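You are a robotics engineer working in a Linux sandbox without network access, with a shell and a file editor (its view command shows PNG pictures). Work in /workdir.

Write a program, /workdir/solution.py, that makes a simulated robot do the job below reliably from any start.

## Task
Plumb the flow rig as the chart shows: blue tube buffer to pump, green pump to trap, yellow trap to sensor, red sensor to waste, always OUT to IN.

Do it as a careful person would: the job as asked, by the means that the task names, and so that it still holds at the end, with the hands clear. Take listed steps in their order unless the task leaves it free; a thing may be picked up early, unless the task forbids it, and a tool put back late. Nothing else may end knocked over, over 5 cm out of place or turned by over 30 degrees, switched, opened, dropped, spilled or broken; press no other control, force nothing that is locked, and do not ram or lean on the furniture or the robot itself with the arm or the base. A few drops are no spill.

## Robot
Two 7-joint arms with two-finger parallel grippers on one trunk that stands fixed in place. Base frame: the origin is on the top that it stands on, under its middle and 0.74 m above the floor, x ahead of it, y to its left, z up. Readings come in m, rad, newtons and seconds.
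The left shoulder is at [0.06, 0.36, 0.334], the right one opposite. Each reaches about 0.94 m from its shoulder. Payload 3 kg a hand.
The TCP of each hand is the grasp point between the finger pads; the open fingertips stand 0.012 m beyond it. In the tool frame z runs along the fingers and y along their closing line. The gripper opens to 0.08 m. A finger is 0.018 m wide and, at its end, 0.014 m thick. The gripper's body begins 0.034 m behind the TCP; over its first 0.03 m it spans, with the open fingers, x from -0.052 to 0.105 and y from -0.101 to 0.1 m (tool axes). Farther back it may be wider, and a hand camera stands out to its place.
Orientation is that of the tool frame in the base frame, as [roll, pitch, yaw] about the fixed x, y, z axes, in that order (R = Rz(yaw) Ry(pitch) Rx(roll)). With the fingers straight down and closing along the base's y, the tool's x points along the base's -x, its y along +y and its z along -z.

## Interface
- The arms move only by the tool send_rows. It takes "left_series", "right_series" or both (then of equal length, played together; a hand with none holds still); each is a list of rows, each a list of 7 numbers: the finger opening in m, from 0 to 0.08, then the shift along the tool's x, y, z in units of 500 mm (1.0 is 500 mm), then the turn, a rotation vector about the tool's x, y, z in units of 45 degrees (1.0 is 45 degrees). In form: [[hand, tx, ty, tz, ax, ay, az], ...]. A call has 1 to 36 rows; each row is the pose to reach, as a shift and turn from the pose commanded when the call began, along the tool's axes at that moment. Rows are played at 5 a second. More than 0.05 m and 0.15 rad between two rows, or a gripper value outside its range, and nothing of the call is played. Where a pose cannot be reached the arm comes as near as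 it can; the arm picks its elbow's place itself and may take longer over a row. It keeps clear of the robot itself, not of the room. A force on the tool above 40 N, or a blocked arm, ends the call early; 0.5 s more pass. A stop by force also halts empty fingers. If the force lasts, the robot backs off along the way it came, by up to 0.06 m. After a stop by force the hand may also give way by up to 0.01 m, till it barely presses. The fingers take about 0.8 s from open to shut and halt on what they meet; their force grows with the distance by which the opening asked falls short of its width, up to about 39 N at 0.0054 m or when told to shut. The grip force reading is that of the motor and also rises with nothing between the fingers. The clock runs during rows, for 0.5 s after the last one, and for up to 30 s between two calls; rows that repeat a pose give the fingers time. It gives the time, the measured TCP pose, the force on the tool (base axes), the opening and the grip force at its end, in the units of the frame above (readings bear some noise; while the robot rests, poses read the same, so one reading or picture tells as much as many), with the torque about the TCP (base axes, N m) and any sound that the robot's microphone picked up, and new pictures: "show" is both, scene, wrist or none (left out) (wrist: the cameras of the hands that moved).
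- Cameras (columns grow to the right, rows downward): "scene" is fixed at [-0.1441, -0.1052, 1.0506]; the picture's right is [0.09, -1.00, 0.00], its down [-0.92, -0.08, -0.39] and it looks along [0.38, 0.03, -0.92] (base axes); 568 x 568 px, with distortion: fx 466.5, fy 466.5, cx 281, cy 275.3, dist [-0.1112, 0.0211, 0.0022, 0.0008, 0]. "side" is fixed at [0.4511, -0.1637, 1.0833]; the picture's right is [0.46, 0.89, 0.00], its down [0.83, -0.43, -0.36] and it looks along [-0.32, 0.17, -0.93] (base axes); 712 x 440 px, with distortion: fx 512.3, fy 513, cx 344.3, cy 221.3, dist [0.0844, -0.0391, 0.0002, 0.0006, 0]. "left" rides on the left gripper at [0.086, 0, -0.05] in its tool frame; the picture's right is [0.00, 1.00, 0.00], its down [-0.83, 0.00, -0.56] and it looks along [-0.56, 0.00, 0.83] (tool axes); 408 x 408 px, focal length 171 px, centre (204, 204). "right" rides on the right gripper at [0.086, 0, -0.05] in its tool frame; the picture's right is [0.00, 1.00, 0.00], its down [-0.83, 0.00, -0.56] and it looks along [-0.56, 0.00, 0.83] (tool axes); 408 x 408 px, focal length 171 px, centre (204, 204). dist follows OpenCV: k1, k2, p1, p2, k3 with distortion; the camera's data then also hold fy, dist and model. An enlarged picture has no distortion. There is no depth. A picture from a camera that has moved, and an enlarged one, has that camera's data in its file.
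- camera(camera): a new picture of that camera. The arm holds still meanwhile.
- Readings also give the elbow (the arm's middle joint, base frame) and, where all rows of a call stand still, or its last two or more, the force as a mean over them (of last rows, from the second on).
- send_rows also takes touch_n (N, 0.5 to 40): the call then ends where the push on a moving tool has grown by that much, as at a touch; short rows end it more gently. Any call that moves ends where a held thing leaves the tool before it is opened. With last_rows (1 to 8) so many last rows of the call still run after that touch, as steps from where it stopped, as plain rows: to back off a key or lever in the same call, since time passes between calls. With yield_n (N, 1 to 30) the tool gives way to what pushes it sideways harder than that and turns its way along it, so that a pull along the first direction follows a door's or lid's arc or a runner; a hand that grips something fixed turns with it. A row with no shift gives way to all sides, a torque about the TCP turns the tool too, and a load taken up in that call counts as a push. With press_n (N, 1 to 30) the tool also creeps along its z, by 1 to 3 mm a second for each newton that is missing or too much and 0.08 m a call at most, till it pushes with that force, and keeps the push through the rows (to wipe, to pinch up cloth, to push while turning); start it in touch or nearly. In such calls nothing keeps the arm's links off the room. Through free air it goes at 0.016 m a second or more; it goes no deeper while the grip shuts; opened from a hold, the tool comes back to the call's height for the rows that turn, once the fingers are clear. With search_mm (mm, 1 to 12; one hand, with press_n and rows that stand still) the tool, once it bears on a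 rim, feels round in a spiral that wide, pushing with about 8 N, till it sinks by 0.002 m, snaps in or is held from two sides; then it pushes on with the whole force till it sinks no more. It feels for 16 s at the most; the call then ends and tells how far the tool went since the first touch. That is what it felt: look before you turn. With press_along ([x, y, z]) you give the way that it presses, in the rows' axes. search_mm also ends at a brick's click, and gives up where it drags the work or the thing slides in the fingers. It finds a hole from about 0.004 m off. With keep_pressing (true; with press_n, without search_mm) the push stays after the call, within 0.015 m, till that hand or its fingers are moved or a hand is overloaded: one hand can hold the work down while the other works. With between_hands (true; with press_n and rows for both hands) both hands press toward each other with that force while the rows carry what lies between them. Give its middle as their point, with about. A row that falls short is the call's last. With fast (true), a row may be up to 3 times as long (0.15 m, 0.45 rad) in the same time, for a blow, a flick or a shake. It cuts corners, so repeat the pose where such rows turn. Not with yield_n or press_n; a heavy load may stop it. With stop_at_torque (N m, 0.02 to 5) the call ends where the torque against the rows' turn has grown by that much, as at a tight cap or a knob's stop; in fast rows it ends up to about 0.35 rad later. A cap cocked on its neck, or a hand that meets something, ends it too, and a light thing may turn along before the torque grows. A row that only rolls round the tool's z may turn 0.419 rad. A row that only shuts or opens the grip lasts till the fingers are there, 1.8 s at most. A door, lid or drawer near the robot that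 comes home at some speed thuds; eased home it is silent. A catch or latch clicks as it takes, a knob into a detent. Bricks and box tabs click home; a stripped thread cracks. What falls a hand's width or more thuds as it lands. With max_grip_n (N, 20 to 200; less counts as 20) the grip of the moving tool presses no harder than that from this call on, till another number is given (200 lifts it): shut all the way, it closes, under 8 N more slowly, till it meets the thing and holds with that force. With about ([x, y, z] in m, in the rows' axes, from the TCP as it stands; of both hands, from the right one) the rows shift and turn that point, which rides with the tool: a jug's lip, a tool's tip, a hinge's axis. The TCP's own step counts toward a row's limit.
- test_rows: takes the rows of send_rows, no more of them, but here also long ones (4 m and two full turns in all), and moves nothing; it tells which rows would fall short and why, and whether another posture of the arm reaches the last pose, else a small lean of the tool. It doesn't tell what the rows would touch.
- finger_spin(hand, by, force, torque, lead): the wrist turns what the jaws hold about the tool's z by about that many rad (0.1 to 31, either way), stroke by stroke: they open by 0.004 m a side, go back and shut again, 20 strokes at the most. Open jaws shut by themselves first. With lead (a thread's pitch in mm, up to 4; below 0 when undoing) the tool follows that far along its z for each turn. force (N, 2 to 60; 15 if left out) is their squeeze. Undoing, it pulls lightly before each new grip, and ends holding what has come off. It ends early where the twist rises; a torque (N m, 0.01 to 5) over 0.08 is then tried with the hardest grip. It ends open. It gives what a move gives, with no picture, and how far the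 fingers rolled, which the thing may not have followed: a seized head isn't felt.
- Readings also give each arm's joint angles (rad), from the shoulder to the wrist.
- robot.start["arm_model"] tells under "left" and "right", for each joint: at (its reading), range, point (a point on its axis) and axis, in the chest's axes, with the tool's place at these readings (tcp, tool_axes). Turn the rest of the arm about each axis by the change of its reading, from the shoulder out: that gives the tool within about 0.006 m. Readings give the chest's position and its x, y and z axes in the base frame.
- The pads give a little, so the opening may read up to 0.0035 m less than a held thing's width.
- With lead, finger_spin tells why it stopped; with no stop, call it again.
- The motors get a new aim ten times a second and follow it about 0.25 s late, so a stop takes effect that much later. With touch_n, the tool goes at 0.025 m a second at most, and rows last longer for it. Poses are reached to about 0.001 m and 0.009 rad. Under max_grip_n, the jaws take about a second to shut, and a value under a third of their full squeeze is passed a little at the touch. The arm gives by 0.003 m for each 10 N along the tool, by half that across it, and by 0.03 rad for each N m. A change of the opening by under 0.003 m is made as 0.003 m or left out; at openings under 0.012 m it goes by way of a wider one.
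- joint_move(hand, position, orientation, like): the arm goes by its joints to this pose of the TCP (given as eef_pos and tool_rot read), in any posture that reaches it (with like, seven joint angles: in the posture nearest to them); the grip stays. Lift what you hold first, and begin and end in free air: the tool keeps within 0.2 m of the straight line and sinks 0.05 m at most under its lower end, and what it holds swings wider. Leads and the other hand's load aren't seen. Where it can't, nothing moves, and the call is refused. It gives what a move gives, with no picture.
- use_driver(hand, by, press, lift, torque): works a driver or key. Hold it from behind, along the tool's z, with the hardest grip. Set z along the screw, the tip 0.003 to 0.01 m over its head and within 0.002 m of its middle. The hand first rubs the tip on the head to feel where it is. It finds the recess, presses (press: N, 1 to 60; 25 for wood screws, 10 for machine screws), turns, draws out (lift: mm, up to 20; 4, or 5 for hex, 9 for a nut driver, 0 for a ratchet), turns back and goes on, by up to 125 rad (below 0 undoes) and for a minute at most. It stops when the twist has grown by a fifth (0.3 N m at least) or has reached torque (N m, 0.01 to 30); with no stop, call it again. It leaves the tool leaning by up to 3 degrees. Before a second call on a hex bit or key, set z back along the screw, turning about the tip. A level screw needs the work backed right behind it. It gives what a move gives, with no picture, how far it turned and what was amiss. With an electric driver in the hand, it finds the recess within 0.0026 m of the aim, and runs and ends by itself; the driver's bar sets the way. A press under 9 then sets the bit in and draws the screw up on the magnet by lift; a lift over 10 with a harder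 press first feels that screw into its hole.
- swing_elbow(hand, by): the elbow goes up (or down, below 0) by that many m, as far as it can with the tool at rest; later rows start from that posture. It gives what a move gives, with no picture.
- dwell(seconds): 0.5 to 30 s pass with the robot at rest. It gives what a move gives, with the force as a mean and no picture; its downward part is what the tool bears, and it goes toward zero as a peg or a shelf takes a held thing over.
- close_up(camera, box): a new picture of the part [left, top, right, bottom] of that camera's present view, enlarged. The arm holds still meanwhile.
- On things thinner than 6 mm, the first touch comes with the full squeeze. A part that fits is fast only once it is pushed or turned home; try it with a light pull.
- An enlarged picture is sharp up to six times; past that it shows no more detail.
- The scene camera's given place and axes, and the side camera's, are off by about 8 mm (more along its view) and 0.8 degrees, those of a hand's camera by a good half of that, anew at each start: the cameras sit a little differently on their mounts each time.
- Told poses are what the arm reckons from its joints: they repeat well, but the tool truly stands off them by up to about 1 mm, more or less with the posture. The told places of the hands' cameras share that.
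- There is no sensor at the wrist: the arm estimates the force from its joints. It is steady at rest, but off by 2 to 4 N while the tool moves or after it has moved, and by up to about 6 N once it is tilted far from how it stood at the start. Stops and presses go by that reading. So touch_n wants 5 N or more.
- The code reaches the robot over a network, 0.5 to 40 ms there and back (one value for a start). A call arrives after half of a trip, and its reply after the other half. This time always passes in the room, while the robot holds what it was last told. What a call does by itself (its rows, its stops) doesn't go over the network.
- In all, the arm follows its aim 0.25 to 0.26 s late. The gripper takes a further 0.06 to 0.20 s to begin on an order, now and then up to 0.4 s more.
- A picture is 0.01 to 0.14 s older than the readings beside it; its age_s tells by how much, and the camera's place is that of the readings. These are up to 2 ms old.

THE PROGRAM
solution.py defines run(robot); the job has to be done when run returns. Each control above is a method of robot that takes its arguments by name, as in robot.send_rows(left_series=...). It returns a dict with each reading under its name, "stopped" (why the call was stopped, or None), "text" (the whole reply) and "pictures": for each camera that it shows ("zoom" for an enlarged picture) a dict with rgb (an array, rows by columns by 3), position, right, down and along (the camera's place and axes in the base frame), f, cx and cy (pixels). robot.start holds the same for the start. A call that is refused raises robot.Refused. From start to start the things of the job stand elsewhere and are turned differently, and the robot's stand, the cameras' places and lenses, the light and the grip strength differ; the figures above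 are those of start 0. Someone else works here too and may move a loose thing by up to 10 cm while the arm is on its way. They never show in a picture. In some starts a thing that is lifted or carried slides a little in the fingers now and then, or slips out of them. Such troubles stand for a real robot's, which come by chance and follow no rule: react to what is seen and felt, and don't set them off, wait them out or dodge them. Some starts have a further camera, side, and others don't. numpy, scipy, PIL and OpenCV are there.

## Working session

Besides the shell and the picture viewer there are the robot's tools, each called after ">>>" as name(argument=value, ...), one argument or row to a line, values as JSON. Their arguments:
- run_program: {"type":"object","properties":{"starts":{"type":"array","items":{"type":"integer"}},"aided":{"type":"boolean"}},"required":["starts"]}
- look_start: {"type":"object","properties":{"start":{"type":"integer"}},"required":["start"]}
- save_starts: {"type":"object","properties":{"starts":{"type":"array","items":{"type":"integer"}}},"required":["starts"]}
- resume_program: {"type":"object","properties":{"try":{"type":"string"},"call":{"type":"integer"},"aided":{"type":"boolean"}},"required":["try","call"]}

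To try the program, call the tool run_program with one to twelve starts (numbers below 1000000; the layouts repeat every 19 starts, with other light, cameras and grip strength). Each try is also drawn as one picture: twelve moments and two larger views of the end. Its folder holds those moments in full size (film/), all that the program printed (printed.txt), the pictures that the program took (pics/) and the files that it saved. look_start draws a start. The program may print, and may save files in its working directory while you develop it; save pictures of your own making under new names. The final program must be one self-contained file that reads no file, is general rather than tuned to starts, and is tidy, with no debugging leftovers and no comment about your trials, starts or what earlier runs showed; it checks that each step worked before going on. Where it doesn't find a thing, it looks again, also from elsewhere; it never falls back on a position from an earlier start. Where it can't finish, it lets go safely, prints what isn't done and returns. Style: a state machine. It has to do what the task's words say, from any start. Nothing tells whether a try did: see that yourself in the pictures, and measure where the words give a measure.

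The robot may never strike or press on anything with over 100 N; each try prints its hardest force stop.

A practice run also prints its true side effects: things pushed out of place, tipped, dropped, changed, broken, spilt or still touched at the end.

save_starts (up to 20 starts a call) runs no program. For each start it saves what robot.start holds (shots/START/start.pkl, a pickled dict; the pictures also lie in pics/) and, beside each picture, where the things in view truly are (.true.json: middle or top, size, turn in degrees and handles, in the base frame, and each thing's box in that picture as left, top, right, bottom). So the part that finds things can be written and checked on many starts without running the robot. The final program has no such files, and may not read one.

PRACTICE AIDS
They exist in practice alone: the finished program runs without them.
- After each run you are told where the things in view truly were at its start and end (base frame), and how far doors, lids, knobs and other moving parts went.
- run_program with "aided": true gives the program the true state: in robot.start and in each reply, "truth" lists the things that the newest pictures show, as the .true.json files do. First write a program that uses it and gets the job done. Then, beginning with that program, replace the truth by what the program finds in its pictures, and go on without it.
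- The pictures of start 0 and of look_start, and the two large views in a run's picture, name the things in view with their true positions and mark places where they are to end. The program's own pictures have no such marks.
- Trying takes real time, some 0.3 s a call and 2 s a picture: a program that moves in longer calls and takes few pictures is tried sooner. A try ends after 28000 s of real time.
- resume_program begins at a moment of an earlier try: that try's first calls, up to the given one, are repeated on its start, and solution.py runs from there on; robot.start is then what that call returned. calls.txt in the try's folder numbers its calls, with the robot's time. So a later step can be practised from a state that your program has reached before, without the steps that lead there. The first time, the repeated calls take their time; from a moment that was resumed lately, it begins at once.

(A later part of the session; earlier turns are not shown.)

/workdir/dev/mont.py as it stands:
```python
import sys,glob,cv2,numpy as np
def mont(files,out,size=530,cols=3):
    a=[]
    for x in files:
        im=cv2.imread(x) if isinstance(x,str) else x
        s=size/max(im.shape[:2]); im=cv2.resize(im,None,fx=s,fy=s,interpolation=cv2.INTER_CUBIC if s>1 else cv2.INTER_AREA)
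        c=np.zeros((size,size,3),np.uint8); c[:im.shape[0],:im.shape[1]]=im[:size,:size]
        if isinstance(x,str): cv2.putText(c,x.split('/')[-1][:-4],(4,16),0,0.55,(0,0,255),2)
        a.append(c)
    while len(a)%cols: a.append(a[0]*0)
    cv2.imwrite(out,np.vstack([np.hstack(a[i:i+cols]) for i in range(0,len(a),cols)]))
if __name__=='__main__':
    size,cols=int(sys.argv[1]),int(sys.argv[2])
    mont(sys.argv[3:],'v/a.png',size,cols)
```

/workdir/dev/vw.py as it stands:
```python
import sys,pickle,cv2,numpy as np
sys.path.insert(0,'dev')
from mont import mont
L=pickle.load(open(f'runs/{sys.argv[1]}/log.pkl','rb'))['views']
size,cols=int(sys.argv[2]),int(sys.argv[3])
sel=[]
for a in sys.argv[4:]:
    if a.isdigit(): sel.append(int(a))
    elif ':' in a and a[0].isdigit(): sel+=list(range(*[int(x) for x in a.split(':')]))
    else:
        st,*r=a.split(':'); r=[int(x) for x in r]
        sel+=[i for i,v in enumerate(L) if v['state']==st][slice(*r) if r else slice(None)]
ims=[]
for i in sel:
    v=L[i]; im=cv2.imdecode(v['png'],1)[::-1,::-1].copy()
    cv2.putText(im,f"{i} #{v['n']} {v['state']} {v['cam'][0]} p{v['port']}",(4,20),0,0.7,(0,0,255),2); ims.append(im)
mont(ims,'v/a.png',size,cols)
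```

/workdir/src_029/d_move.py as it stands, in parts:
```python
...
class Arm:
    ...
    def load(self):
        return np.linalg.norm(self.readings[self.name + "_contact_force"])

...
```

```bash
cd /workdir && for s in 44 49 53; do echo == $s; cat runs/031_start$s/printed.txt | tail -3; python3 dev/sum.py 031_start$s; done
```

```text
== 44
lay_out: the tube is caught
All four tubes are plugged in.
0:svt!LsvtPRI 1:svsvtsvtLsvtLsvtsvtLsvtLsvtLsvtP 2:svtLsvtsvtLsvtLsvtLsvtP 3:svtLsvtP 4:svsvtLsvtPLvtLvtPRI 5:svtLsvtLsvtLsvtLsvtLsvtLsvtLsvtLs!svtP 6:svtLsvtLsvtPI 7:svtsvtL!svtLsvtP

#40 b:BUFFO r v11 c(179,-79,6 h1 p0 q93) c(180,-128,6 h2 p0 q92) G(y1 t22 s-11 $0.9 plug) w11.5 !the arm was blocked (forearm on  [RECOVER] L(219,194,20 y-0 t12)->229,195
#85 b:BUFFO r v16 c(232,195,8 h4 p-9 q94) G(y4 t13 s-7 $0.3 plug) w11.5 aim20 P <snap@107>
#113 b:PUMPI r v22 c(176,9,7 h-64 p-4 q90)
#129 b:PUMPI l v26 c(176,8,8 h-64 p-5 q90) G(y-64 t26 s5 $3.0) touch w32.0
#153 b:PUMPI l v31 c(180,9,7 h-67 p-5 q90) G(y-67 t22 s5 $4.4) w11.9 L(235,30,19 y-0 t17)->230,30
#188 b:PUMPI l v36 c(230,33,8 h-29 p-6 q91) G(y-19 t18 s-1 $2.2) w11.9 L(218,45,16 y0 t24)->220,45
#223 b:PUMPI l v41 c(222,45,8 h-28 p-7 q91) G(y-28 t18 s-7 $1.3 plug) touch w32.0
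#246 b:PUMPI l v46 c(223,46,8 h-31 p-6 q91) G(y-31 t22 s-7 $2.7 plug) touch w11.5 L(183,60,26 y-0 t18)->190,60
#277 b:PUMPI l v51 c(193,60,7 h-36 p-4 q92) G(y-50 t-15 s-100 $6.0) w2.5 L(138,89,18 y-30 t-15)->193,60
#305 b:PUMPI l v56 c(218,49,7 h-32 p-5 q92) G(y-22 t13 s5 $3.4) w11.9 L(232,45,15 y0 t17)->230,45
#336 b:PUMPI l v61 c(232,46,8 h-26 p-6 q92) G(y-26 t22 s-7 $1.0 plug) w11.9 aim65 P <snap@360>
#369 g:TRAPI l v67 c(228,-180,6 h-34 p0 q90) c(256,-138,6 h-33 p0 q89) G(y-13 t26 s-11 $2.1) w11.5 L(196,-45,22 y0 t16)->205,-45
#404 g:TRAPI r v72 c(206,-43,6 h1 p0 q93) G(y1 t13 s-7 $0.0 plug) w11.5 aim76 P <snap@428>
#434 g:PUMPO r v78 c(220,-75,6 h-83 p0 q94) G(y-33 t13 s-70 $4.8) w2.9 L(174,-30,33 y15 t3)->227,-24
#462 g:PUMPO r v83 c(219,-50,6 h-74 p0 q93) G(y-30 t13 s-59 $10.5) touch w25.6
#486 g:PUMPO r v88 c(219,-51,6 h-74 p0 q94) G(y-33 t13 s-46 $9.8) touch w2.5 L(159,-45,32 y0 t3)->204,-45
#514 g:PUMPO r v93 c(193,-65,7 h-82 p-3 q91) G(y-42 t7 s-1 $3.9) w11.5 L(187,-46,16 y0 t10)->189,-45
#557 g:PUMPO r v98 c(205,-52,8 h-60 p-12 q90) G(y-30 t18 s-7 $1.4 plug) w11.5 aim102 L(211,-60,18 y-0 t24)->229,-60
#592 g:PUMPO r v104 c(224,-61,8 h-52 p-8 q89) G(y-22 t22 s-7 $1.5 plug) w11.5 aim108 P <snap@616>
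#625 y:SENSI r v110 c(184,154,6 h32 p0 q93) c(156,196,6 h33 p0 q92) G(y32 t13 s-7 $0.3 plug) w11.9 L(196,-75,16 y-0 t13)->204,-75
#657 y:SENSI r v115 c(212,-81,9 h-32 p-13 q89) G(y-22 t13 s-7 $0.4 plug) w11.5 L(210,-75,17 y-0 t26)->219,-75
#691 y:SENSI r v120 c(227,-79,9 h-26 p-15 q89) G(y-6 t13 s-7 $0.7 plug) w11.9 L(181,-74,18 y-0 t18)->189,-75
#722 y:SENSI r v125 c(201,-81,8 h-27 p-7 q91) G(y-27 t13 s-7 $0.0 plug) w11.9 L(197,-90,19 y0 t10)->204,-90
#753 y:SENSI r v130 c(209,-90,8 h-27 p-8 q90) G(y-17 t13 s-7 $0.2 plug) w11.9 L(221,-90,16 y0 t20)->229,-90
#784 y:SENSI r v135 c(232,-88,8 h-22 p-11 q90) G(y-2 t13 s-7 $0.5 plug) w11.9 L(161,-75,18 y0 t13)->169,-75
#815 y:SENSI r v140 c(184,-85,7 h-34 p-4 q91) G(y-34 t13 s-7 $0.0 plug) w11.9 L(196,-103,16 y-14 t17)->204,-105
#850 y:SENSI l v145 c(207,-104,8 h-34 p-6 q89) G(y-14 t13 s-7 $0.5 plug) w11.9 L(198,-165,16 y-0 t19)->205,-165
#878 y:TRAPO l v150
#890 y:TRAPO l v154 c(245,150,6 h53 p0 q87) G(y36 t-28 s-158 $7.4) w2.9 L(99,-206,29 y45 t-38)->171,-72
#920 y:TRAPO l v159 c(187,-85,6 h51 p0 q92) c(233,-164,6 h72 p0 q91) G(y41 t7 s-11 $0.6 plug) w11.5 aim163 P aim164 L(200,-120,28 y0 t-1)->205,-120
#954 y:TRAPO l v165 c(203,-117,17 h-13 p4 q78) G(y-13 t18 s-7 $0.1 plug) w11.5 aim169 L(165,-106,25 y-0 t6)->170,-105
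#983 y:TRAPO l v170 c(177,-119,6 h40 p0 q84) c(170,-102,6 h-7 p0 q83) G(y-37 t13 s-7 $1.1 plug) w11.5 aim174 P <snap@1008> !the hand doesn't come up [RECOVER]
#1024 y:SENSI l v176 c(166,-140,6 h-47 p0 q89) G(y-47 t7 s-7 $0.2 plug) w11.5 aim180 P <snap@1048>
#1054 r:WASTI l v182 c(259,-2,6 h-38 p0 q88) c(229,-22,8 h-72 p7 q87) G(y-19 t-15 s-142 $17.9) w0.0
#1075 r:WASTI l v187 c(228,-21,8 h-73 p7 q88) c(257,-1,6 h-40 p0 q88) G(y-44 t-15 s-158 $17.3) w3.2 L(141,59,29 y-47 t-13) !the tube is caught [RECOVER]
#1111 r:WASTI l v192 c(253,-55,8 h-58 p6 q89) c(264,-30,6 h-38 p0 q82) G(y-35 t13 s-107 $13.8 side-7,-10) w2.5 L(162,-168,16 y-45 t13)->219,-165
#1142 r:WASTI l v197 c(216,-140,8 h-20 p-10 q92) c(266,-96,6 h-35 p0 q85) G(y-20 t18 s-7 $0.1 plug) w11.5 aim201 P <snap@1166>
#1172 r:SENSO l v203 c(268,-75,8 h-43 p-7 q84) G(y50 t-15 s-129 $6.8) w2.5 L(154,-137,16 y-75 t-15)->213,-142
#1201 r:SENSO l v208 c(266,-225,8 h-35 p-5 q82) G(y-31 t13 s-70 $4.8) w3.2 L(131,-135,28 y0 t3)->196,-142
#1229 r:SENSO l v213 c(191,-84,6 h65 p0 q92) G(y45 t7 s-7 $0.7 plug) w11.5 aim217 P <snap@1253> [INSPECT] [RESEAT] [INSPECT] [RESEAT] [INSPECT] [FINISH]
== 49
lay_out: the tube is caught
DEV LIMIT
0:svtLvtP 1:svtP 2:svtP 3:svtLsvtP 4:svtP 5:svtLsvtLsvsvtLsvtP 6:svsvsvtLvtLvtLvtLvtLvtP 7:svtL!svtLvtLvtLvtLvtLsvtLvtLvtLvtLvtLvtLvtLvtLvtLvtLvtLvtLvtLvtLvtLvtLvtLvtLssvsvsvsfsvsvsvsfsvsvsvsfsvsvsvs

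#40 b:BUFFO r v11 c(162,-62,7 h26 p-3 q94) c(140,-17,6 h26 p0 q93) G(y26 t-15 s-7 $1.8) w11.7 L(212,30,18 y-0 t-5)->220,30
#62 b:BUFFO r v15 c(221,30,6 h-2 p0 q93) c(192,-67,6 h-24 p0 q93) G(y-2 t26 s-7 $0.5 plug) w11.7 aim19 P <snap@85>
#94 b:PUMPI r v21 c(189,-3,7 h-63 p-3 q92) G(y-53 t13 s-7 $0.6 plug) w11.8 aim25 P <snap@121>
#130 g:TRAPI r v27 c(246,-130,6 h-21 p0 q92) c(229,-176,6 h-22 p0 q92) G(y-21 t26 s-11 $0.5 plug) w11.5 aim31 L(213,150,17 y0 t26)->231,150
#165 g:TRAPI r v33 c(229,147,7 h12 p-4 q94) G(y12 t13 s-7 $0.0 plug) w11.8 aim37 P <snap@189>
#195 g:PUMPO r v39 c(191,-39,6 h-55 p0 q89) G(y-35 t18 s-7 $1.0 plug) w11.8 aim43 P <snap@220>
#229 y:SENSI r v45 c(167,234,6 h36 p0 q93) c(195,194,6 h36 p0 q78) G(y36 t26 s-7 $6.2 plug side14,-20) w11.8 L(198,-75,18 y0 t26)->205,-75
#300 y:SENSI r v50 c(203,-76,8 h-36 p-7 q88) G(y-26 t7 s-7 $0.3 plug) w11.5 L(197,-90,17 y-0 t14)->205,-90
#332 y:SENSI r v55 c(248,8,19 h-21 p-36 q85)
#458 y:SENSI l v59 c(248,9,19 h-21 p-36 q85) G(y-31 t13 s-69 $5.5) w2.9 L(147,-164,16 y-15 t13)->208,-171
#491 y:TRAPO r v64 c(114,151,7 h97 p-3 q91) G(y97 t13 s-7 $1.2 plug) w11.8 aim68 P <snap@515>
#528 y:SENSI l v70 c(185,-172,8 h-16 p8 q93) G(y-16 t18 s-7 $0.2 plug) w11.5 aim74 P <snap@552>
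#558 r:WASTI l v76 c(151,-61,6 h-85 p0 q89) c(272,32,6 h-59 p0 q86) G(y-115 t-28 s5 $11.5 side-3,-7) w11.5 L(183,-168,28 y-26 t-20) !the tube is caught [RECOVER]
#589 r:WASTI l v81 c(174,-160,7 h-47 p-3 q88) G(y-37 t18 s-11 $1.4 plug) w11.5 aim85 L(211,-210,23 y0 t-5)->220,-210
#618 r:WASTI l v86 c(200,-190,10 h-36 p18 q86) G(y-36 t13 s-7 $1.7) w11.7 L(216,-180,14 y0 t-5)->220,-180
#643 r:WASTI l v90 c(217,-182,10 h-25 p18 q86) G(y-15 t22 s-7 $2.3) w11.5 L(226,-209,17 y-0 t4)->230,-210
#668 r:WASTI l v94 c(210,-183,10 h-27 p19 q85) G(y-27 t13 s-7 $2.1) w11.8 L(216,-165,14 y-0 t-6)->221,-165
#693 r:WASTI l v98 c(222,-175,10 h-17 p17 q88) G(y-7 t7 s-7 $2.1) w11.7 L(201,-210,17 y-0 t-9)->206,-210
#725 r:WASTI l v103 c(193,-189,10 h-37 p17 q86) G(y-37 t13 s-7 $1.9) w11.7 L(216,-195,15 y-0 t-3)->220,-195
#749 r:WASTI l v107 c(214,-188,10 h-32 p18 q85) G(y-32 t7 s-7 $1.9) w11.7 L(186,-166,16 y0 t-10)->191,-165
#774 r:WASTI l v111 c(229,-178,10 h-23 p17 q87) G(y-3 t7 s-7 $2.5) w11.8 L(167,-180,16 y0 t-10)->170,-180
#799 r:WASTI l v115 c(168,-186,10 h-45 p17 q85) G(y-45 t18 s-7 $2.2) w11.5 L(217,-150,16 y-0 t1)->221,-150
#824 r:WASTI l v119 c(222,-172,10 h-16 p16 q88) G(y-16 t26 s-7 $2.1) w11.8 L(226,-165,16 y-0 t10)->231,-165
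#849 r:WASTI l v123 c(229,-170,10 h-13 p17 q89) G(y-3 t7 s-7 $2.1) w11.8 L(200,-210,16 y0 t-10)->206,-210
#874 r:WASTI l v127 c(196,-188,10 h-34 p20 q85) G(y-34 t-0 s-7 $1.8) w11.8 L(136,-165,16 y-0 t-20)->141,-165
#899 r:WASTI l v131 c(138,-180,10 h-52 p18 q86) G(y-62 t13 s-7 $2.6) w11.5 L(216,-210,15 y-0 t-5)->220,-210
#926 r:WASTI l v135 c(209,-172,10 h-30 p16 q86) G(y-20 t22 s-7 $2.3) w11.5 L(227,-180,16 y-0 t6)->230,-180
#951 r:WASTI l v139 c(223,-178,10 h-32 p18 q86) G(y-12 t26 s-7 $2.5) w11.8 L(137,-150,15 y-0 t8)->141,-150
#976 r:WASTI l v143 c(143,-163,10 h-44 p17 q83) G(y-44 t7 s-7 $2.1) w11.8 L(166,-165,16 y-0 t-9)->171,-165
#1001 r:WASTI l v147 c(172,-167,9 h-34 p14 q85) G(y-34 t-0 s-7 $1.9) w11.8 L(186,-210,15 y-0 t-13)->190,-210
#1026 r:WASTI l v151 c(191,-175,10 h-25 p17 q87) G(y-25 t7 s-7 $1.8) w11.8 L(201,-165,16 y0 t-10)->206,-165
#1051 r:WASTI l v155 c(204,-166,10 h-14 p16 q89) G(y-14 t7 s-7 $1.9) w11.8 L(168,-195,20 y-0 t-19)->170,-195
#1076 r:WASTI l v159 c(180,-174,10 h-28 p15 q86) G(y-28 t-0 s-7 $1.9) w11.8 L(215,-75,18 y0 t-5)->221,-75
#1101 r:WASTI l v163 c(240,-124,10 h9 p18 q90) c(270,32,8 h-55 p-8 q86) G(y9 t26 s5 $2.3) w11.8 L(229,-134,15 y-0 t8)->221,-135
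#1126 r:WASTI l v167 c(219,-135,10 h1 p16 q90) G(y1 t13 s-7 $1.6) w11.8 L(136,-135,14 y-0 t-2)->141,-135
#1151 r:WASTI l v171 c(145,-145,11 h-29 p22 q85) G(y-29 t-0 s-7 $1.7) w11.7 L(138,-212,18 y30 t-32)->140,-210
#1181 r:SENSO l v176 c(268,41,10 h-32 p-22 q85)
#1197 r:SENSO r v180 c(268,41,10 h-32 p-21 q85)
#1213 r:SENSO l v184 c(169,-182,14 h11 p32 q79) G(y11 t-15 s-7 $1.8) w12.2 L(168,-151,17 y15 t-37)->171,-150
#1237 r:SENSO l v188 c(167,-157,11 h29 p24 q84) G(y29 t-0 s-7 $1.7) w11.7 L(200,-150,16 y0 t-14)->206,-150
#1262 r:SENSO l v192 c(214,-164,11 h25 p25 q83) G(y-5 t30 s-7 $1.0 plug) w11.8 aim196 L(202,-180,15 y0 t3)->206,-180
#1291 r:SENSO l v197 c(201,-179,15 h1 p33 q85) G(y1 t-0 s-7 $1.7) w12.2 L(137,-136,17 y-0 t-33)->141,-135
#1316 r:SENSO l v201 c(135,-153,11 h-2 p21 q86) G(y-2 t-15 s-7 $1.8) w12.0 L(185,-152,17 y16 t-26)->191,-150
#1341 r:SENSO l v205 c(189,-154,10 h17 p18 q87) G(y-3 t22 s-7 $0.7 plug) w11.5 aim209 P <snap@1366>
#1372 r:WASTI l v211 c(268,43,10 h-31 p-21 q86)
#1388 r:WASTI r v215 c(268,42,10 h-32 p-21 q86)
#1404 r:WASTI l v219 c(268,43,10 h-31 p-21 q85)
#1416 r:WASTI l FOLLOW v223 c(-17,64,54 h145 p0 q0)
#1432 r:WASTI r v227 c(268,42,10 h-31 p-21 q86)
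#1448 r:WASTI l v231 c(268,43,10 h-32 p-21 q85)
#1464 r:WASTI r v235
#1476 r:WASTI r FOLLOW v239 c(-11,76,54 h142 p0 q0)
#1496 r:WASTI r v243 c(267,43,10 h-31 p-20 q85)
#1512 r:WASTI l v247 c(268,43,10 h-31 p-21 q85)
#1528 r:WASTI r v251
#1540 r:WASTI r FOLLOW v255 c(-21,59,54 h146 p0 q0)
#1560 r:WASTI r v259 c(268,42,10 h-32 p-21 q86)
#1576 r:WASTI l v263 c(268,43,10 h-31 p-21 q84)
#1592 r:WASTI r v267
== 53
carry: the tube is caught
DEV LIMIT
0:svtP 1:svsvtLsvtP 2:svtPsvsvsvsvsvsvsvsvsvsvsvsvsvsvsvsvsvsvsvsvsvsvsvsvs 3:svtLvtPsvsvsvsvsvsvsvsvsvsvsvsvsvsvsvsvsvsvsvsvsvsvsvsvs 4:svtLsvtLvtLsvtsvtsvsvtP 5:svtLsvtLsvtLsvtLsvtLsvtLsvtLsvtLsvtLsvtLsvtsvtsvtsfsvtLsvtLsvsvtLsvt!sfsvt!sfsvtLsvtLsIsvt 6: 7:

#40 b:BUFFO r v11 c(220,-131,6 h-10 p0 q93) c(228,-82,6 h-10 p0 q93) G(y-20 t26 s-7 $0.3 plug) w11.8 aim15 P <snap@62>
#71 b:PUMPI r v17 c(175,-6,8 h-66 p-6 q92)
#87 b:PUMPI l v21 c(174,-6,8 h-66 p-7 q91) G(y-86 t22 s5 $4.0) w12.0 L(235,30,20 y0 t19)->229,30
#126 b:PUMPI l v26 c(225,30,14 h-46 p-6 q89) G(y-26 t18 s-7 $0.5 plug) w11.5 aim30 P <snap@150>
#163 g:TRAPI r v32 c(115,-186,7 h19 p-5 q91) c(97,-139,7 h20 p-3 q90) G(y20 t-28 s-1 $2.0) w11.8 L(202,-15,20 y-0 t-16)->205,-15
#187 g:TRAPI r v36 c(207,-15,6 h5 p0 q94) G(y5 t13 s-7 $0.0 plug) w12.0 aim40 P <snap@212>
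#218 g:PUMPO r v42 c(161,-72,6 h-72 p0 q94) G(y-52 t13 s-7 $1.4 plug) w12.0 aim46 P <snap@242>
#251 y:SENSI r v48 c(228,199,6 h16 p0 q93) c(240,150,6 h16 p0 q87) G(y6 t7 s-11 $6.9 plug side9,-11) w11.8 L(194,-75,17 y1 t7)->205,-75
#282 y:SENSI r v53 c(193,-58,8 h-54 p-8 q90) G(y-24 t13 s-7 $0.7 plug) w12.0 L(211,-75,16 y0 t21)->220,-75
#313 y:SENSI r v58 c(201,-59,7 h-52 p-5 q90) G(y-22 t18 s-7 $0.9 plug) w11.8 L(184,-60,21 y0 t13)->190,-60
#344 y:SENSI r v63 c(190,-63,6 h-47 p0 q89) G(y-37 t7 s-7 $0.4 plug) w11.8 L(198,-90,16 y-0 t7)->205,-90
#375 y:SENSI r v68 c(194,-74,8 h-56 p5 q90) G(y-36 t13 s-7 $0.6 plug) w12.0 L(164,-60,15 y0 t8)->170,-60
#406 y:SENSI r v73 c(174,-67,6 h-57 p0 q90) G(y-47 t7 s-7 $0.5 plug) w11.8 L(213,-105,16 y0 t7)->220,-105
#440 y:SENSI r v78 c(206,-77,8 h-50 p9 q89) G(y-30 t18 s-7 $0.7 plug) w11.8 L(199,-61,16 y-0 t9)->205,-60
#474 y:SENSI r v83 c(207,-64,9 h-37 p10 q90) G(y-17 t18 s-7 $0.5 plug) w11.8 L(164,-75,16 y1 t8)->170,-75
#510 y:SENSI r v88 c(171,-79,8 h-45 p8 q89) G(y-45 t13 s-7 $0.4 plug) w12.0 L(200,-120,20 y0 t-4)->205,-120
#543 y:SENSI l v93 c(196,-102,8 h-44 p9 q88) G(y-24 t13 s-7 $0.7 plug) w12.0 L(199,-165,15 y0 t4)->204,-165
#575 y:TRAPO r v98 c(258,118,6 h27 p0 q90) G(y48 t-28 s-172 $8.3) w2.7 L(98,-117,16 y45 t-28)->199,20
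#604 y:TRAPO r v103 c(187,64,11 h56 p-2 q88) G(y56 t18 s5 $4.2) w11.8 L(210,150,20 y-0 t20)->205,150
#628 y:TRAPO r v107 c(213,151,8 h40 p-7 q78) G(y34 t-0 s-76 $5.8) w2.7 L(147,90,19 y-15 t-0)->206,91
#657 y:TRAPO r v112 c(228,98,9 h5 p-12 q88) G(y5 t13 s-7 $7.2 plug side1,-6) touch w32.3
#677 y:TRAPO r v117 c(230,108,8 h15 p-7 q90) G(y15 t22 s-11 $8.9 plug side2,-6) touch w32.3
#700 y:TRAPO r v122 c(255,-108,8 h-21 p7 q92)
#716 y:TRAPO l v126 c(254,-107,8 h-21 p8 q91) G(y9 t30 s-7 $0.9 plug) w12.0 aim130 P <snap@740>
#753 y:SENSI l v132 c(230,105,8 h10 p-10 q80) G(y10 t-15 s-137 $10.8 side3,-18) w0.0
#778 y:SENSI r v137 c(231,103,7 h6 p-3 q82) G(y-25 t-15 s-157 $8.2) w0.0
#799 y:SENSI r v142 c(225,103,7 h-2 p-4 q85) G(y-13 t-0 s-129 $7.7) w0.0
#820 y:SENSI r FOLLOW v147 c(-73,25,61 h-167 p0 q0)
#836 y:SENSI l v151 c(224,100,8 h-17 p5 q77) G(y-38 t-15 s-86 $7.2 side-6,5) w2.9 L(168,-75,16 y-30 t-15)->220,-79
#864 y:SENSI l v156 c(202,-18,10 h-4 p-22 q81) G(y11 t-15 s-95 $7.5 side-8,-1) w3.2 L(176,-76,24 y-30 t-15)->219,-72
#892 y:SENSI l v161
#904 y:SENSI l v165 c(162,79,8 h-24 p-11 q81) G(y5 t-28 s-54 $6.3) w2.5 L(151,-90,17 y-0 t-28)->204,-90
#932 y:SENSI l v170 c(183,9,6 h61 p0 q93) G(y21 t7 s-7 $5.0 plug side-7,-3) w11.8 !the tube is caught [RECOVER]
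#961 y:SENSI l FOLLOW v175 c(-27,-109,45 h-144 p0 q0)
#981 y:SENSI l v179 c(207,4,6 h47 p0 q88) G(y17 t13 s-7 $3.0 plug side-9,3) w11.8 !the tube is caught [RECOVER]
#1013 y:SENSI l FOLLOW v184 c(-24,-115,46 h-143 p0 q0)
#1033 y:SENSI l v188 c(233,-4,7 h53 p-3 q87) G(y-40 t13 s-90 $10.1 side8,9) w2.9 L(182,-72,22 y-29 t13)->231,-75 <pop, pop, thud, thud@1060>
#1065 y:SENSI l v193 c(228,4,6 h62 p0 q90) G(y-21 t13 s-71 $5.8) w3.4 L(164,-30,28 y-15 t3)->221,-35 [INSPECT]
#1109 g:TRAPI r v202
#1121 g:TRAPI r v206
#1133 g:TRAPI r v210
#1145 g:TRAPI r v214
#1157 g:TRAPI r v218
#1169 g:TRAPI r v222
#1181 g:TRAPI r v226
#1193 g:TRAPI r v230
#1205 g:TRAPI r v234
#1217 g:TRAPI r v238
#1229 g:TRAPI r v242
#1243 g:TRAPI r v246
#1255 g:TRAPI r v250
#1269 g:TRAPI r v254
#1283 g:TRAPI r v258
#1297 g:TRAPI r v262
#1311 g:TRAPI r v266
#1325 g:TRAPI r v270
#1337 g:TRAPI r v274
#1351 g:TRAPI r v278
#1365 g:TRAPI r v282
#1379 g:TRAPI r v286
#1393 g:TRAPI r v290
#1407 g:TRAPI r v294
#1421 g:PUMPO r v298
#1435 g:PUMPO r v302
#1447 g:PUMPO r v306
#1459 g:PUMPO r v310
#1471 g:PUMPO r v314
#1486 g:PUMPO r v318
#1498 g:PUMPO r v322
#1510 g:PUMPO r v326
#1522 g:PUMPO r v330
#1534 g:PUMPO r v334
#1546 g:PUMPO r v338
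#1558 g:PUMPO r v342
#1570 g:PUMPO r v346
#1582 g:PUMPO r v350
#1594 g:PUMPO r v354
#1606 g:PUMPO r v358
#1618 g:PUMPO r v362
#1630 g:PUMPO r v366
#1642 g:PUMPO r v370
#1656 g:PUMPO r v374
#1668 g:PUMPO r v378
#1682 g:PUMPO r v382
#1697 g:PUMPO r v386
#1709 g:PUMPO r v390
#1721 y:SENSI r v394 c(216,-1,6 h35 p0 q82) G(y-21 t-0 s-61 $4.6) w2.9
```

```bash
cd /workdir && ls runs | tr '\n' ' ' | cut -c1-1500; echo; grep -il "slip\|left the tool\|leaves the tool\|out of the fingers" runs/*/dev.txt | head -30; grep -ih "slip\|left the tool\|leaves the tool\|slid" runs/*/dev.txt | cut -c1-60,200-420 | head -20; ls shots/0 shots/0/pics; cat dev/ov.py
```

```text
002_start0 003_start0 004_start0 005_start0 006_start0 007_start0 009_start0 010_start0 011_start0 012_start10 012_start11 012_start14 012_start15 012_start2 012_start3 012_start6 012_start9 013_start0 013_start2 013_start3 013_start6 014_start0 015_start0 015_start3 016_start3 017_start0 017_start3 018_start19 018_start20 018_start21 018_start23 019_start20 020_start20 021_start24 021_start25 021_start26 021_start27 021_start28 021_start29 022_start27 023_start24 024_start30 024_start31 024_start32 024_start33 024_start34 024_start35 024_start36 024_start37 025_start0 025_start2 026_start30 027_start30 028_start49 028_start50 028_start52 028_start53 028_start54 028_start55 029_start38 029_start39 029_start40 029_start42 029_start43 029_start44 030_start38 031_start38 031_start40 031_start44 031_start49 031_start52 031_start53 

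runs/013_start2/dev.txt
runs/013_start3/dev.txt
runs/013_start6/dev.txt
runs/021_start25/dev.txt
runs/021_start27/dev.txt
runs/021_start28/dev.txt
runs/024_start30/dev.txt
runs/024_start36/dev.txt
    #1881 1205.8 send l  p [ 0.2401 -0.0873  0.0551] [ 0.3 2left the tool; the commanded pose is now the measured one
    #120 116.2 send r  p [0.2052 0.0602 0.0424] [-0.5 25.9   measured one
    #42 61.3 send r  p [ 0.1655 -0.0583  0.0995] [ 0.8 25.8 eft the tool; the commanded pose is now the measured one
  SETBACK the connector slipped out
  SETBACK the connector slipped out
    #501 403.3 send r ['press_n'] p [0.242  0.0869 0.0526] [0049, -0.0004, 0.0] | stopped in row 3 (right hand): the held thing left the tool; the commanded pose is now the measured one
  SETBACK the connector slipped out
    #494 548.7 send l ['press_n'] p [ 0.2602 -0.1397  0.06360037, -0.0017, 0.0042] | stopped in row 3 (left hand): the held thing left the tool; the commanded pose is now the measured one
  SETBACK the connector slipped out
  SETBACK the connector slipped out
shots/0:
pics
start.pkl

shots/0/pics:
000_left.json
000_left.png
000_left.true.json
000_right.json
000_right.png
000_right.true.json
000_scene.json
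000_scene.png
000_scene.true.json
000_side.json
000_side.png
000_side.true.json
# overview pictures at the first seek of the n-th plugging, for several runs
import sys,pickle,cv2,numpy as np,glob
sys.path.insert(0,'dev')
from mont import mont
ns=[int(x) for x in sys.argv[1].split(',')]
ims=[]
for pat in sys.argv[2:]:
  for d in sorted(glob.glob(f'runs/{pat}*')):
    L=pickle.load(open(d+'/log.pkl','rb'))['views']
    for n in ns:
        vs=[(i,v) for i,v in enumerate(L) if v['state']=='seek' and len(v['plugged'])==n]
        if not vs: ims.append(np.zeros((230,408,3),np.uint8)); continue
        i,v=vs[0]; im=cv2.imdecode(v['png'],1)[::-1,::-1].copy()[160:390]
        cv2.putText(im,f"{d[5:]} v{i} n{n}",(4,20),0,0.6,(0,0,255),2); ims.append(im)
cols=4
while len(ims)%cols: ims.append(ims[0]*0)
im=np.vstack([np.hstack(ims[i:i+cols]) for i in range(0,len(ims),cols)])
cv2.imwrite('v/a.png',cv2.resize(im,None,fx=1.15,fy=1.15,interpolation=cv2.INTER_CUBIC))
```

View /workdir/start0/pics/000_scene.png

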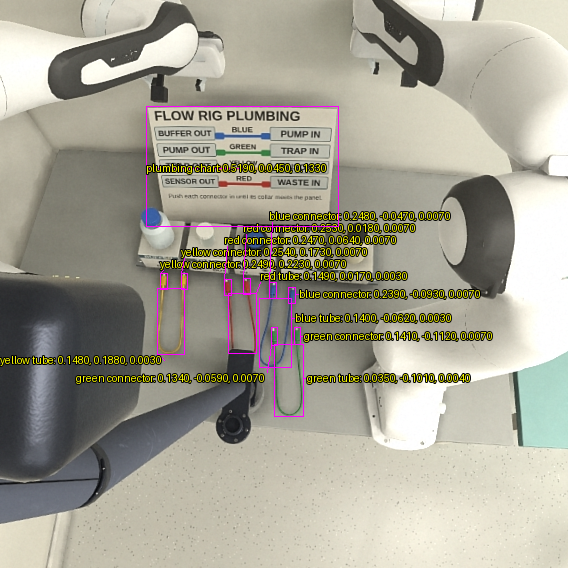

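View /workdir/start0/pics/000_side.png

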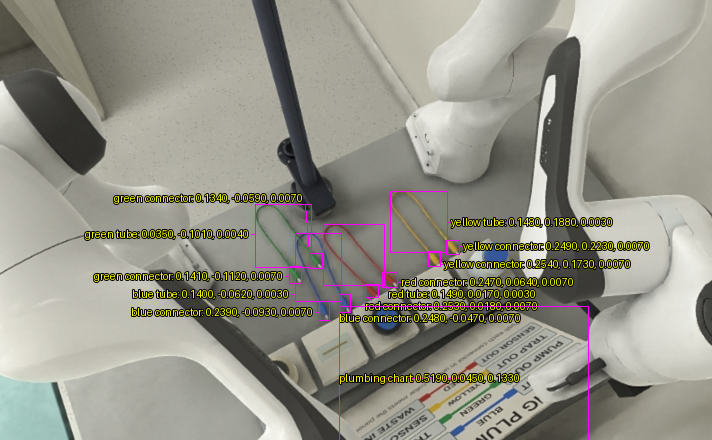

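```bash
cd /workdir && cat dev/sh.py; python3 dev/sh.py 031_start53 1045 1064 f | cut -c1-330; python3 dev/vw.py 031_start53 400 4 97 102 131 169 187 188 191 192
```

```text
import sys,re
f=f'runs/{sys.argv[1]}/dev.txt'; a=int(sys.argv[2]); b=int(sys.argv[3]); mode=sys.argv[4] if len(sys.argv)>4 else ''
n=0;st=''
for l in open(f):
    l=l.rstrip(); m=re.match(r'\s+#(\d+)',l)
    if m: n=int(m[1])
    if l and not l.startswith(" "): st=l.split()[0]
    if not a<=n<=b: continue
    if 'cpu' in l or l.startswith(('CHOOSE_','HOVER','SURVEY')): continue
    if m and 'view' in l and st not in('AIM','SEEK','HOVER'): continue
    if m and 'view' not in l and st in('SEEK','SURVEY','INSPECT','FIND_THE_RIG') and 'short' not in l and 'stopped' not in l and 'heard' not in l and 'f' not in mode: continue
    if 'test no' in l and 't' not in mode: continue
    l=re.sub(r' +',' ',l).replace('hand out of reach, approached as far as the arm can','SHORT').replace('the commanded pose is now the measured one','').replace(' tube in','').replace("(the readings are from after the stop)",'').replace('send ','').replace("['touch_n']",'T').replace("['press_n']",'P').replace('tool went since the first touch','went')
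    l=re.sub(r'(stops so far|hardest press)[^|]*','',l); l=re.sub(r' ey \S+','',l); l=l if 'q' in mode else re.sub(r' q \[[^]]*\]','',l)
    print(l[:250])
 #1045 1478.9 l p [ 0.1799 -0.0094 0.0576] [-39.4 12.9 -0.2] F [0.2, 1.3, 0.1] w 0.0269
 #1046 view 191
TAKE yellow SENSOR IN left
 #1047 1482.1 l T p [ 0.1789 -0.0239 0.0171] [-40.1 13. 0.1] F [0.4, 0.5, -0.5] w 0.0269
 #1048 1483.4 l p [ 0.1788 -0.0239 0.0175] [-40.1 13. 0.1] F [-0.2, -0.2, 1.1] w 0.0029
 #1049 1484.9 l T p [ 0.1744 -0.0207 0.0403] [-40.1 13. 0.1] F [0.3, -0.6, -0.9] w 0.0029
 #1050 1486.0 l p [ 0.1745 -0.0207 0.0411] [-40.1 13. 0.1] F [0.4, -0.1, -0.7] w 0.0029
LAY_OUT yellow SENSOR IN left
 #1053 1492.2 l T p [ 0.1803 -0.0719 0.04 ] [-30. 13.2 0.4] F [4.7, 7.3, 1.3] w 0.0027
 #1054 1493.3 l p [ 0.178 -0.0735 0.0407] [-30.1 13.1 0.3] F [8.0, 11.4, 1.7] w 0.0027
 #1055 1495.2 l T p [ 0.1817 -0.0717 0.0216] [-29.4 13.1 0.1] F [6.1, 8.6, 2.7] w 0.0027 stopped in row 7 (left hand): the force on the tool changed by as much as was asked; the commanded pose now lies on the row's line, as far along as the tool got
 #1056 1497.2 l p [ 0.186 -0.0675 0.0217] [-28.8 13.2 0.5] F [5.6, 9.4, 2.6] w 0.0158
 #1057 1498.7 l p [ 0.1778 -0.0678 0.0444] [-29.4 13. 0.3] F [8.2, 10.2, -0.6] w 0.0155
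 end [ 0.2306 -0.0749 0.0067]
SEEK yellow SENSOR IN left
 #1059 1501.5 l T p [ 0.1842 -0.0591 0.0866] [-28.9 12.8 1.4] F [16.4, 21.1, -5.8] w 0.0445 stopped in row 4 (left hand): the force on the tool changed by as much as was asked; the commanded pose now lies on the row's line, as far along as the tool g
 #1060 1502.7 l p [ 0.1721 -0.0743 0.0811] [-29.9 13.1 -0.6] F [0.7, 0.0, 0.4] w 0.0447 heard: pop, pop, thud, thud
 #1061 1504.2 l p [ 0.1859 -0.0546 0.0814] [-29.9 13.1 -0.6] F [-0.9, -0.6, -0.3] w 0.0447
 #1063 1512.2 l T p [0.26 0.0005 0.2404] [ -0.1 -19.9 0.1] F [1.3, -2.3, -0.5] w 0.0798
 #1064 1513.4 l p [0.2594 0.0001 0.2402] [ -0.2 -19.9 0.1] F [1.2, -2.1, -0.3] w 0.0798
```

View /workdir/v/a.png

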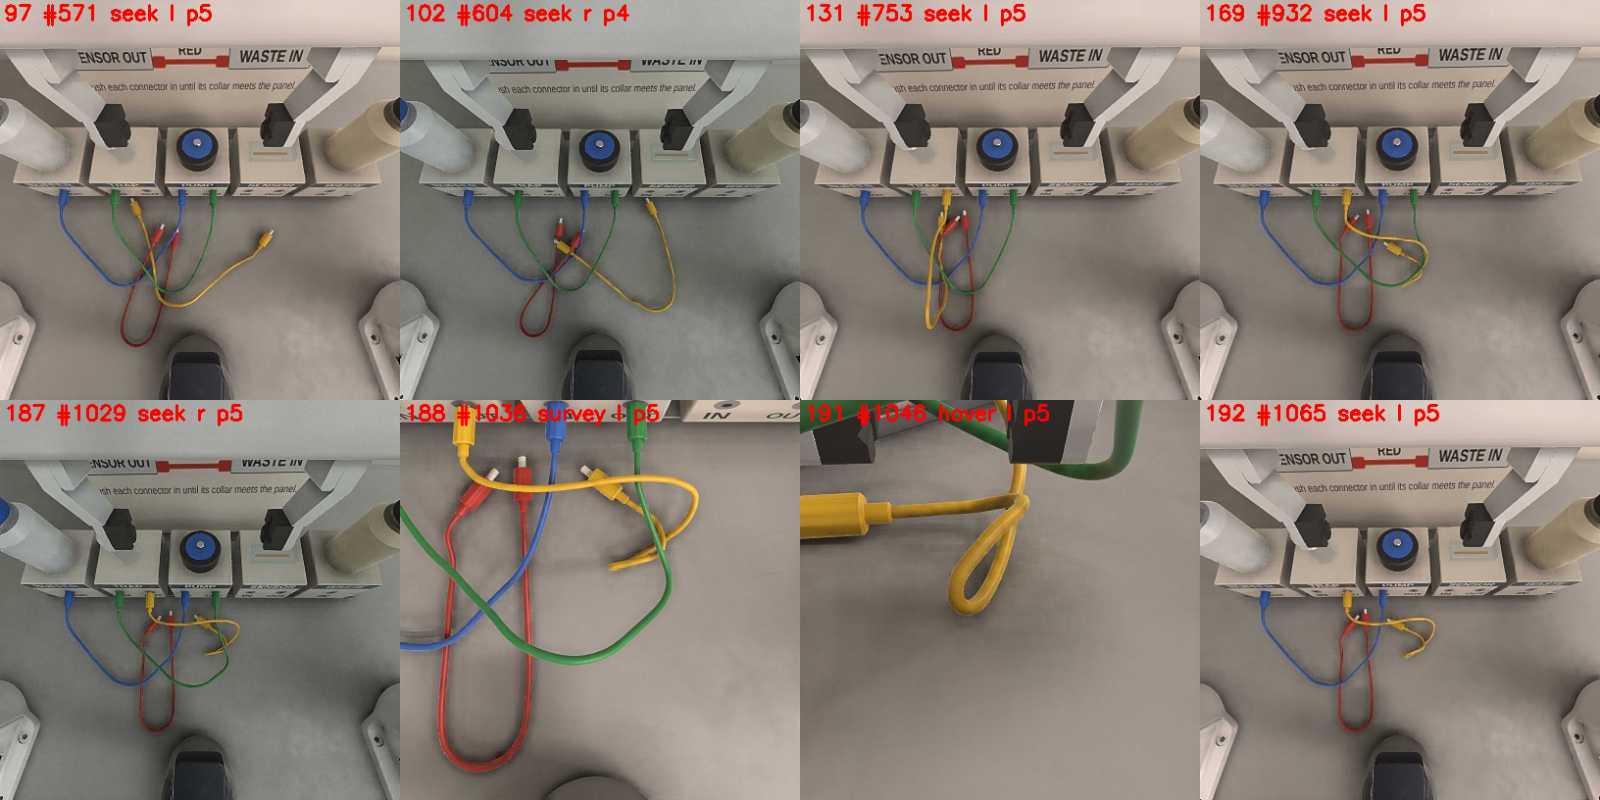

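```bash
cd /workdir && cat > dev/top.py <<'E'
import sys,json,cv2,numpy as np
ims=[]
for s in sys.argv[1:]:
    j=json.load(open(f'shots/{s}/pics/000_scene.json')); im=cv2.imread(f'shots/{s}/pics/000_scene.png')
    if not ims: print(j)
    xs=np.arange(0.85,-0.15,-0.004); ys=np.arange(0.75,-0.75,-0.004)
    X,Y=np.meshgrid(xs,ys,indexing='ij'); P=np.stack([X,Y,0*X],-1).reshape(-1,3)-np.array(j['position'])
    L=P@np.array([j['right'],j['down'],j['along']]).T
    K=np.array([[j['f'],0,j['cx']],[0,j.get('fy',j['f']),j['cy']],[0,0,1]])
    uv=cv2.projectPoints(L,np.zeros(3),np.zeros(3),K,np.array(j.get('dist',[0]*5),float))[0].reshape(len(xs),len(ys),2).astype(np.float32)
    o=cv2.remap(im,uv[...,0],uv[...,1],cv2.INTER_LINEAR)
    for x in (0,0.2,0.4,0.6):
        for y in (-0.6,-0.4,-0.2,0,0.2,0.4,0.6): cv2.circle(o,(int((0.75-y)/0.004),int((0.85-x)/0.004)),1,(0,0,255),-1)
    cv2.putText(o,s,(4,16),0,0.6,(0,0,255),2); ims.append(o)
while len(ims)%4: ims.append(ims[0]*0)
cv2.imwrite('v/a.png',np.vstack([np.hstack(ims[i:i+4]) for i in range(0,len(ims),4)]))
E
python3 dev/top.py 0 1 2 3 4 5 6 7 8 9 10 11 12 13 14 15 16 17 18 22
```

```text
{'position': [-0.1441, -0.1052, 1.0506], 'right': [0.0901, -0.9959, 0.0], 'down': [-0.9189, -0.0832, -0.3855], 'along': [0.384, 0.0347, -0.9227], 'f': 466.5, 'cx': 281.0, 'cy': 275.3, 'fy': 466.5, 'dist': [-0.1112, 0.0211, 0.0022, 0.0008, 0], 'model': 'radial', 'age_s': 0.116}
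```

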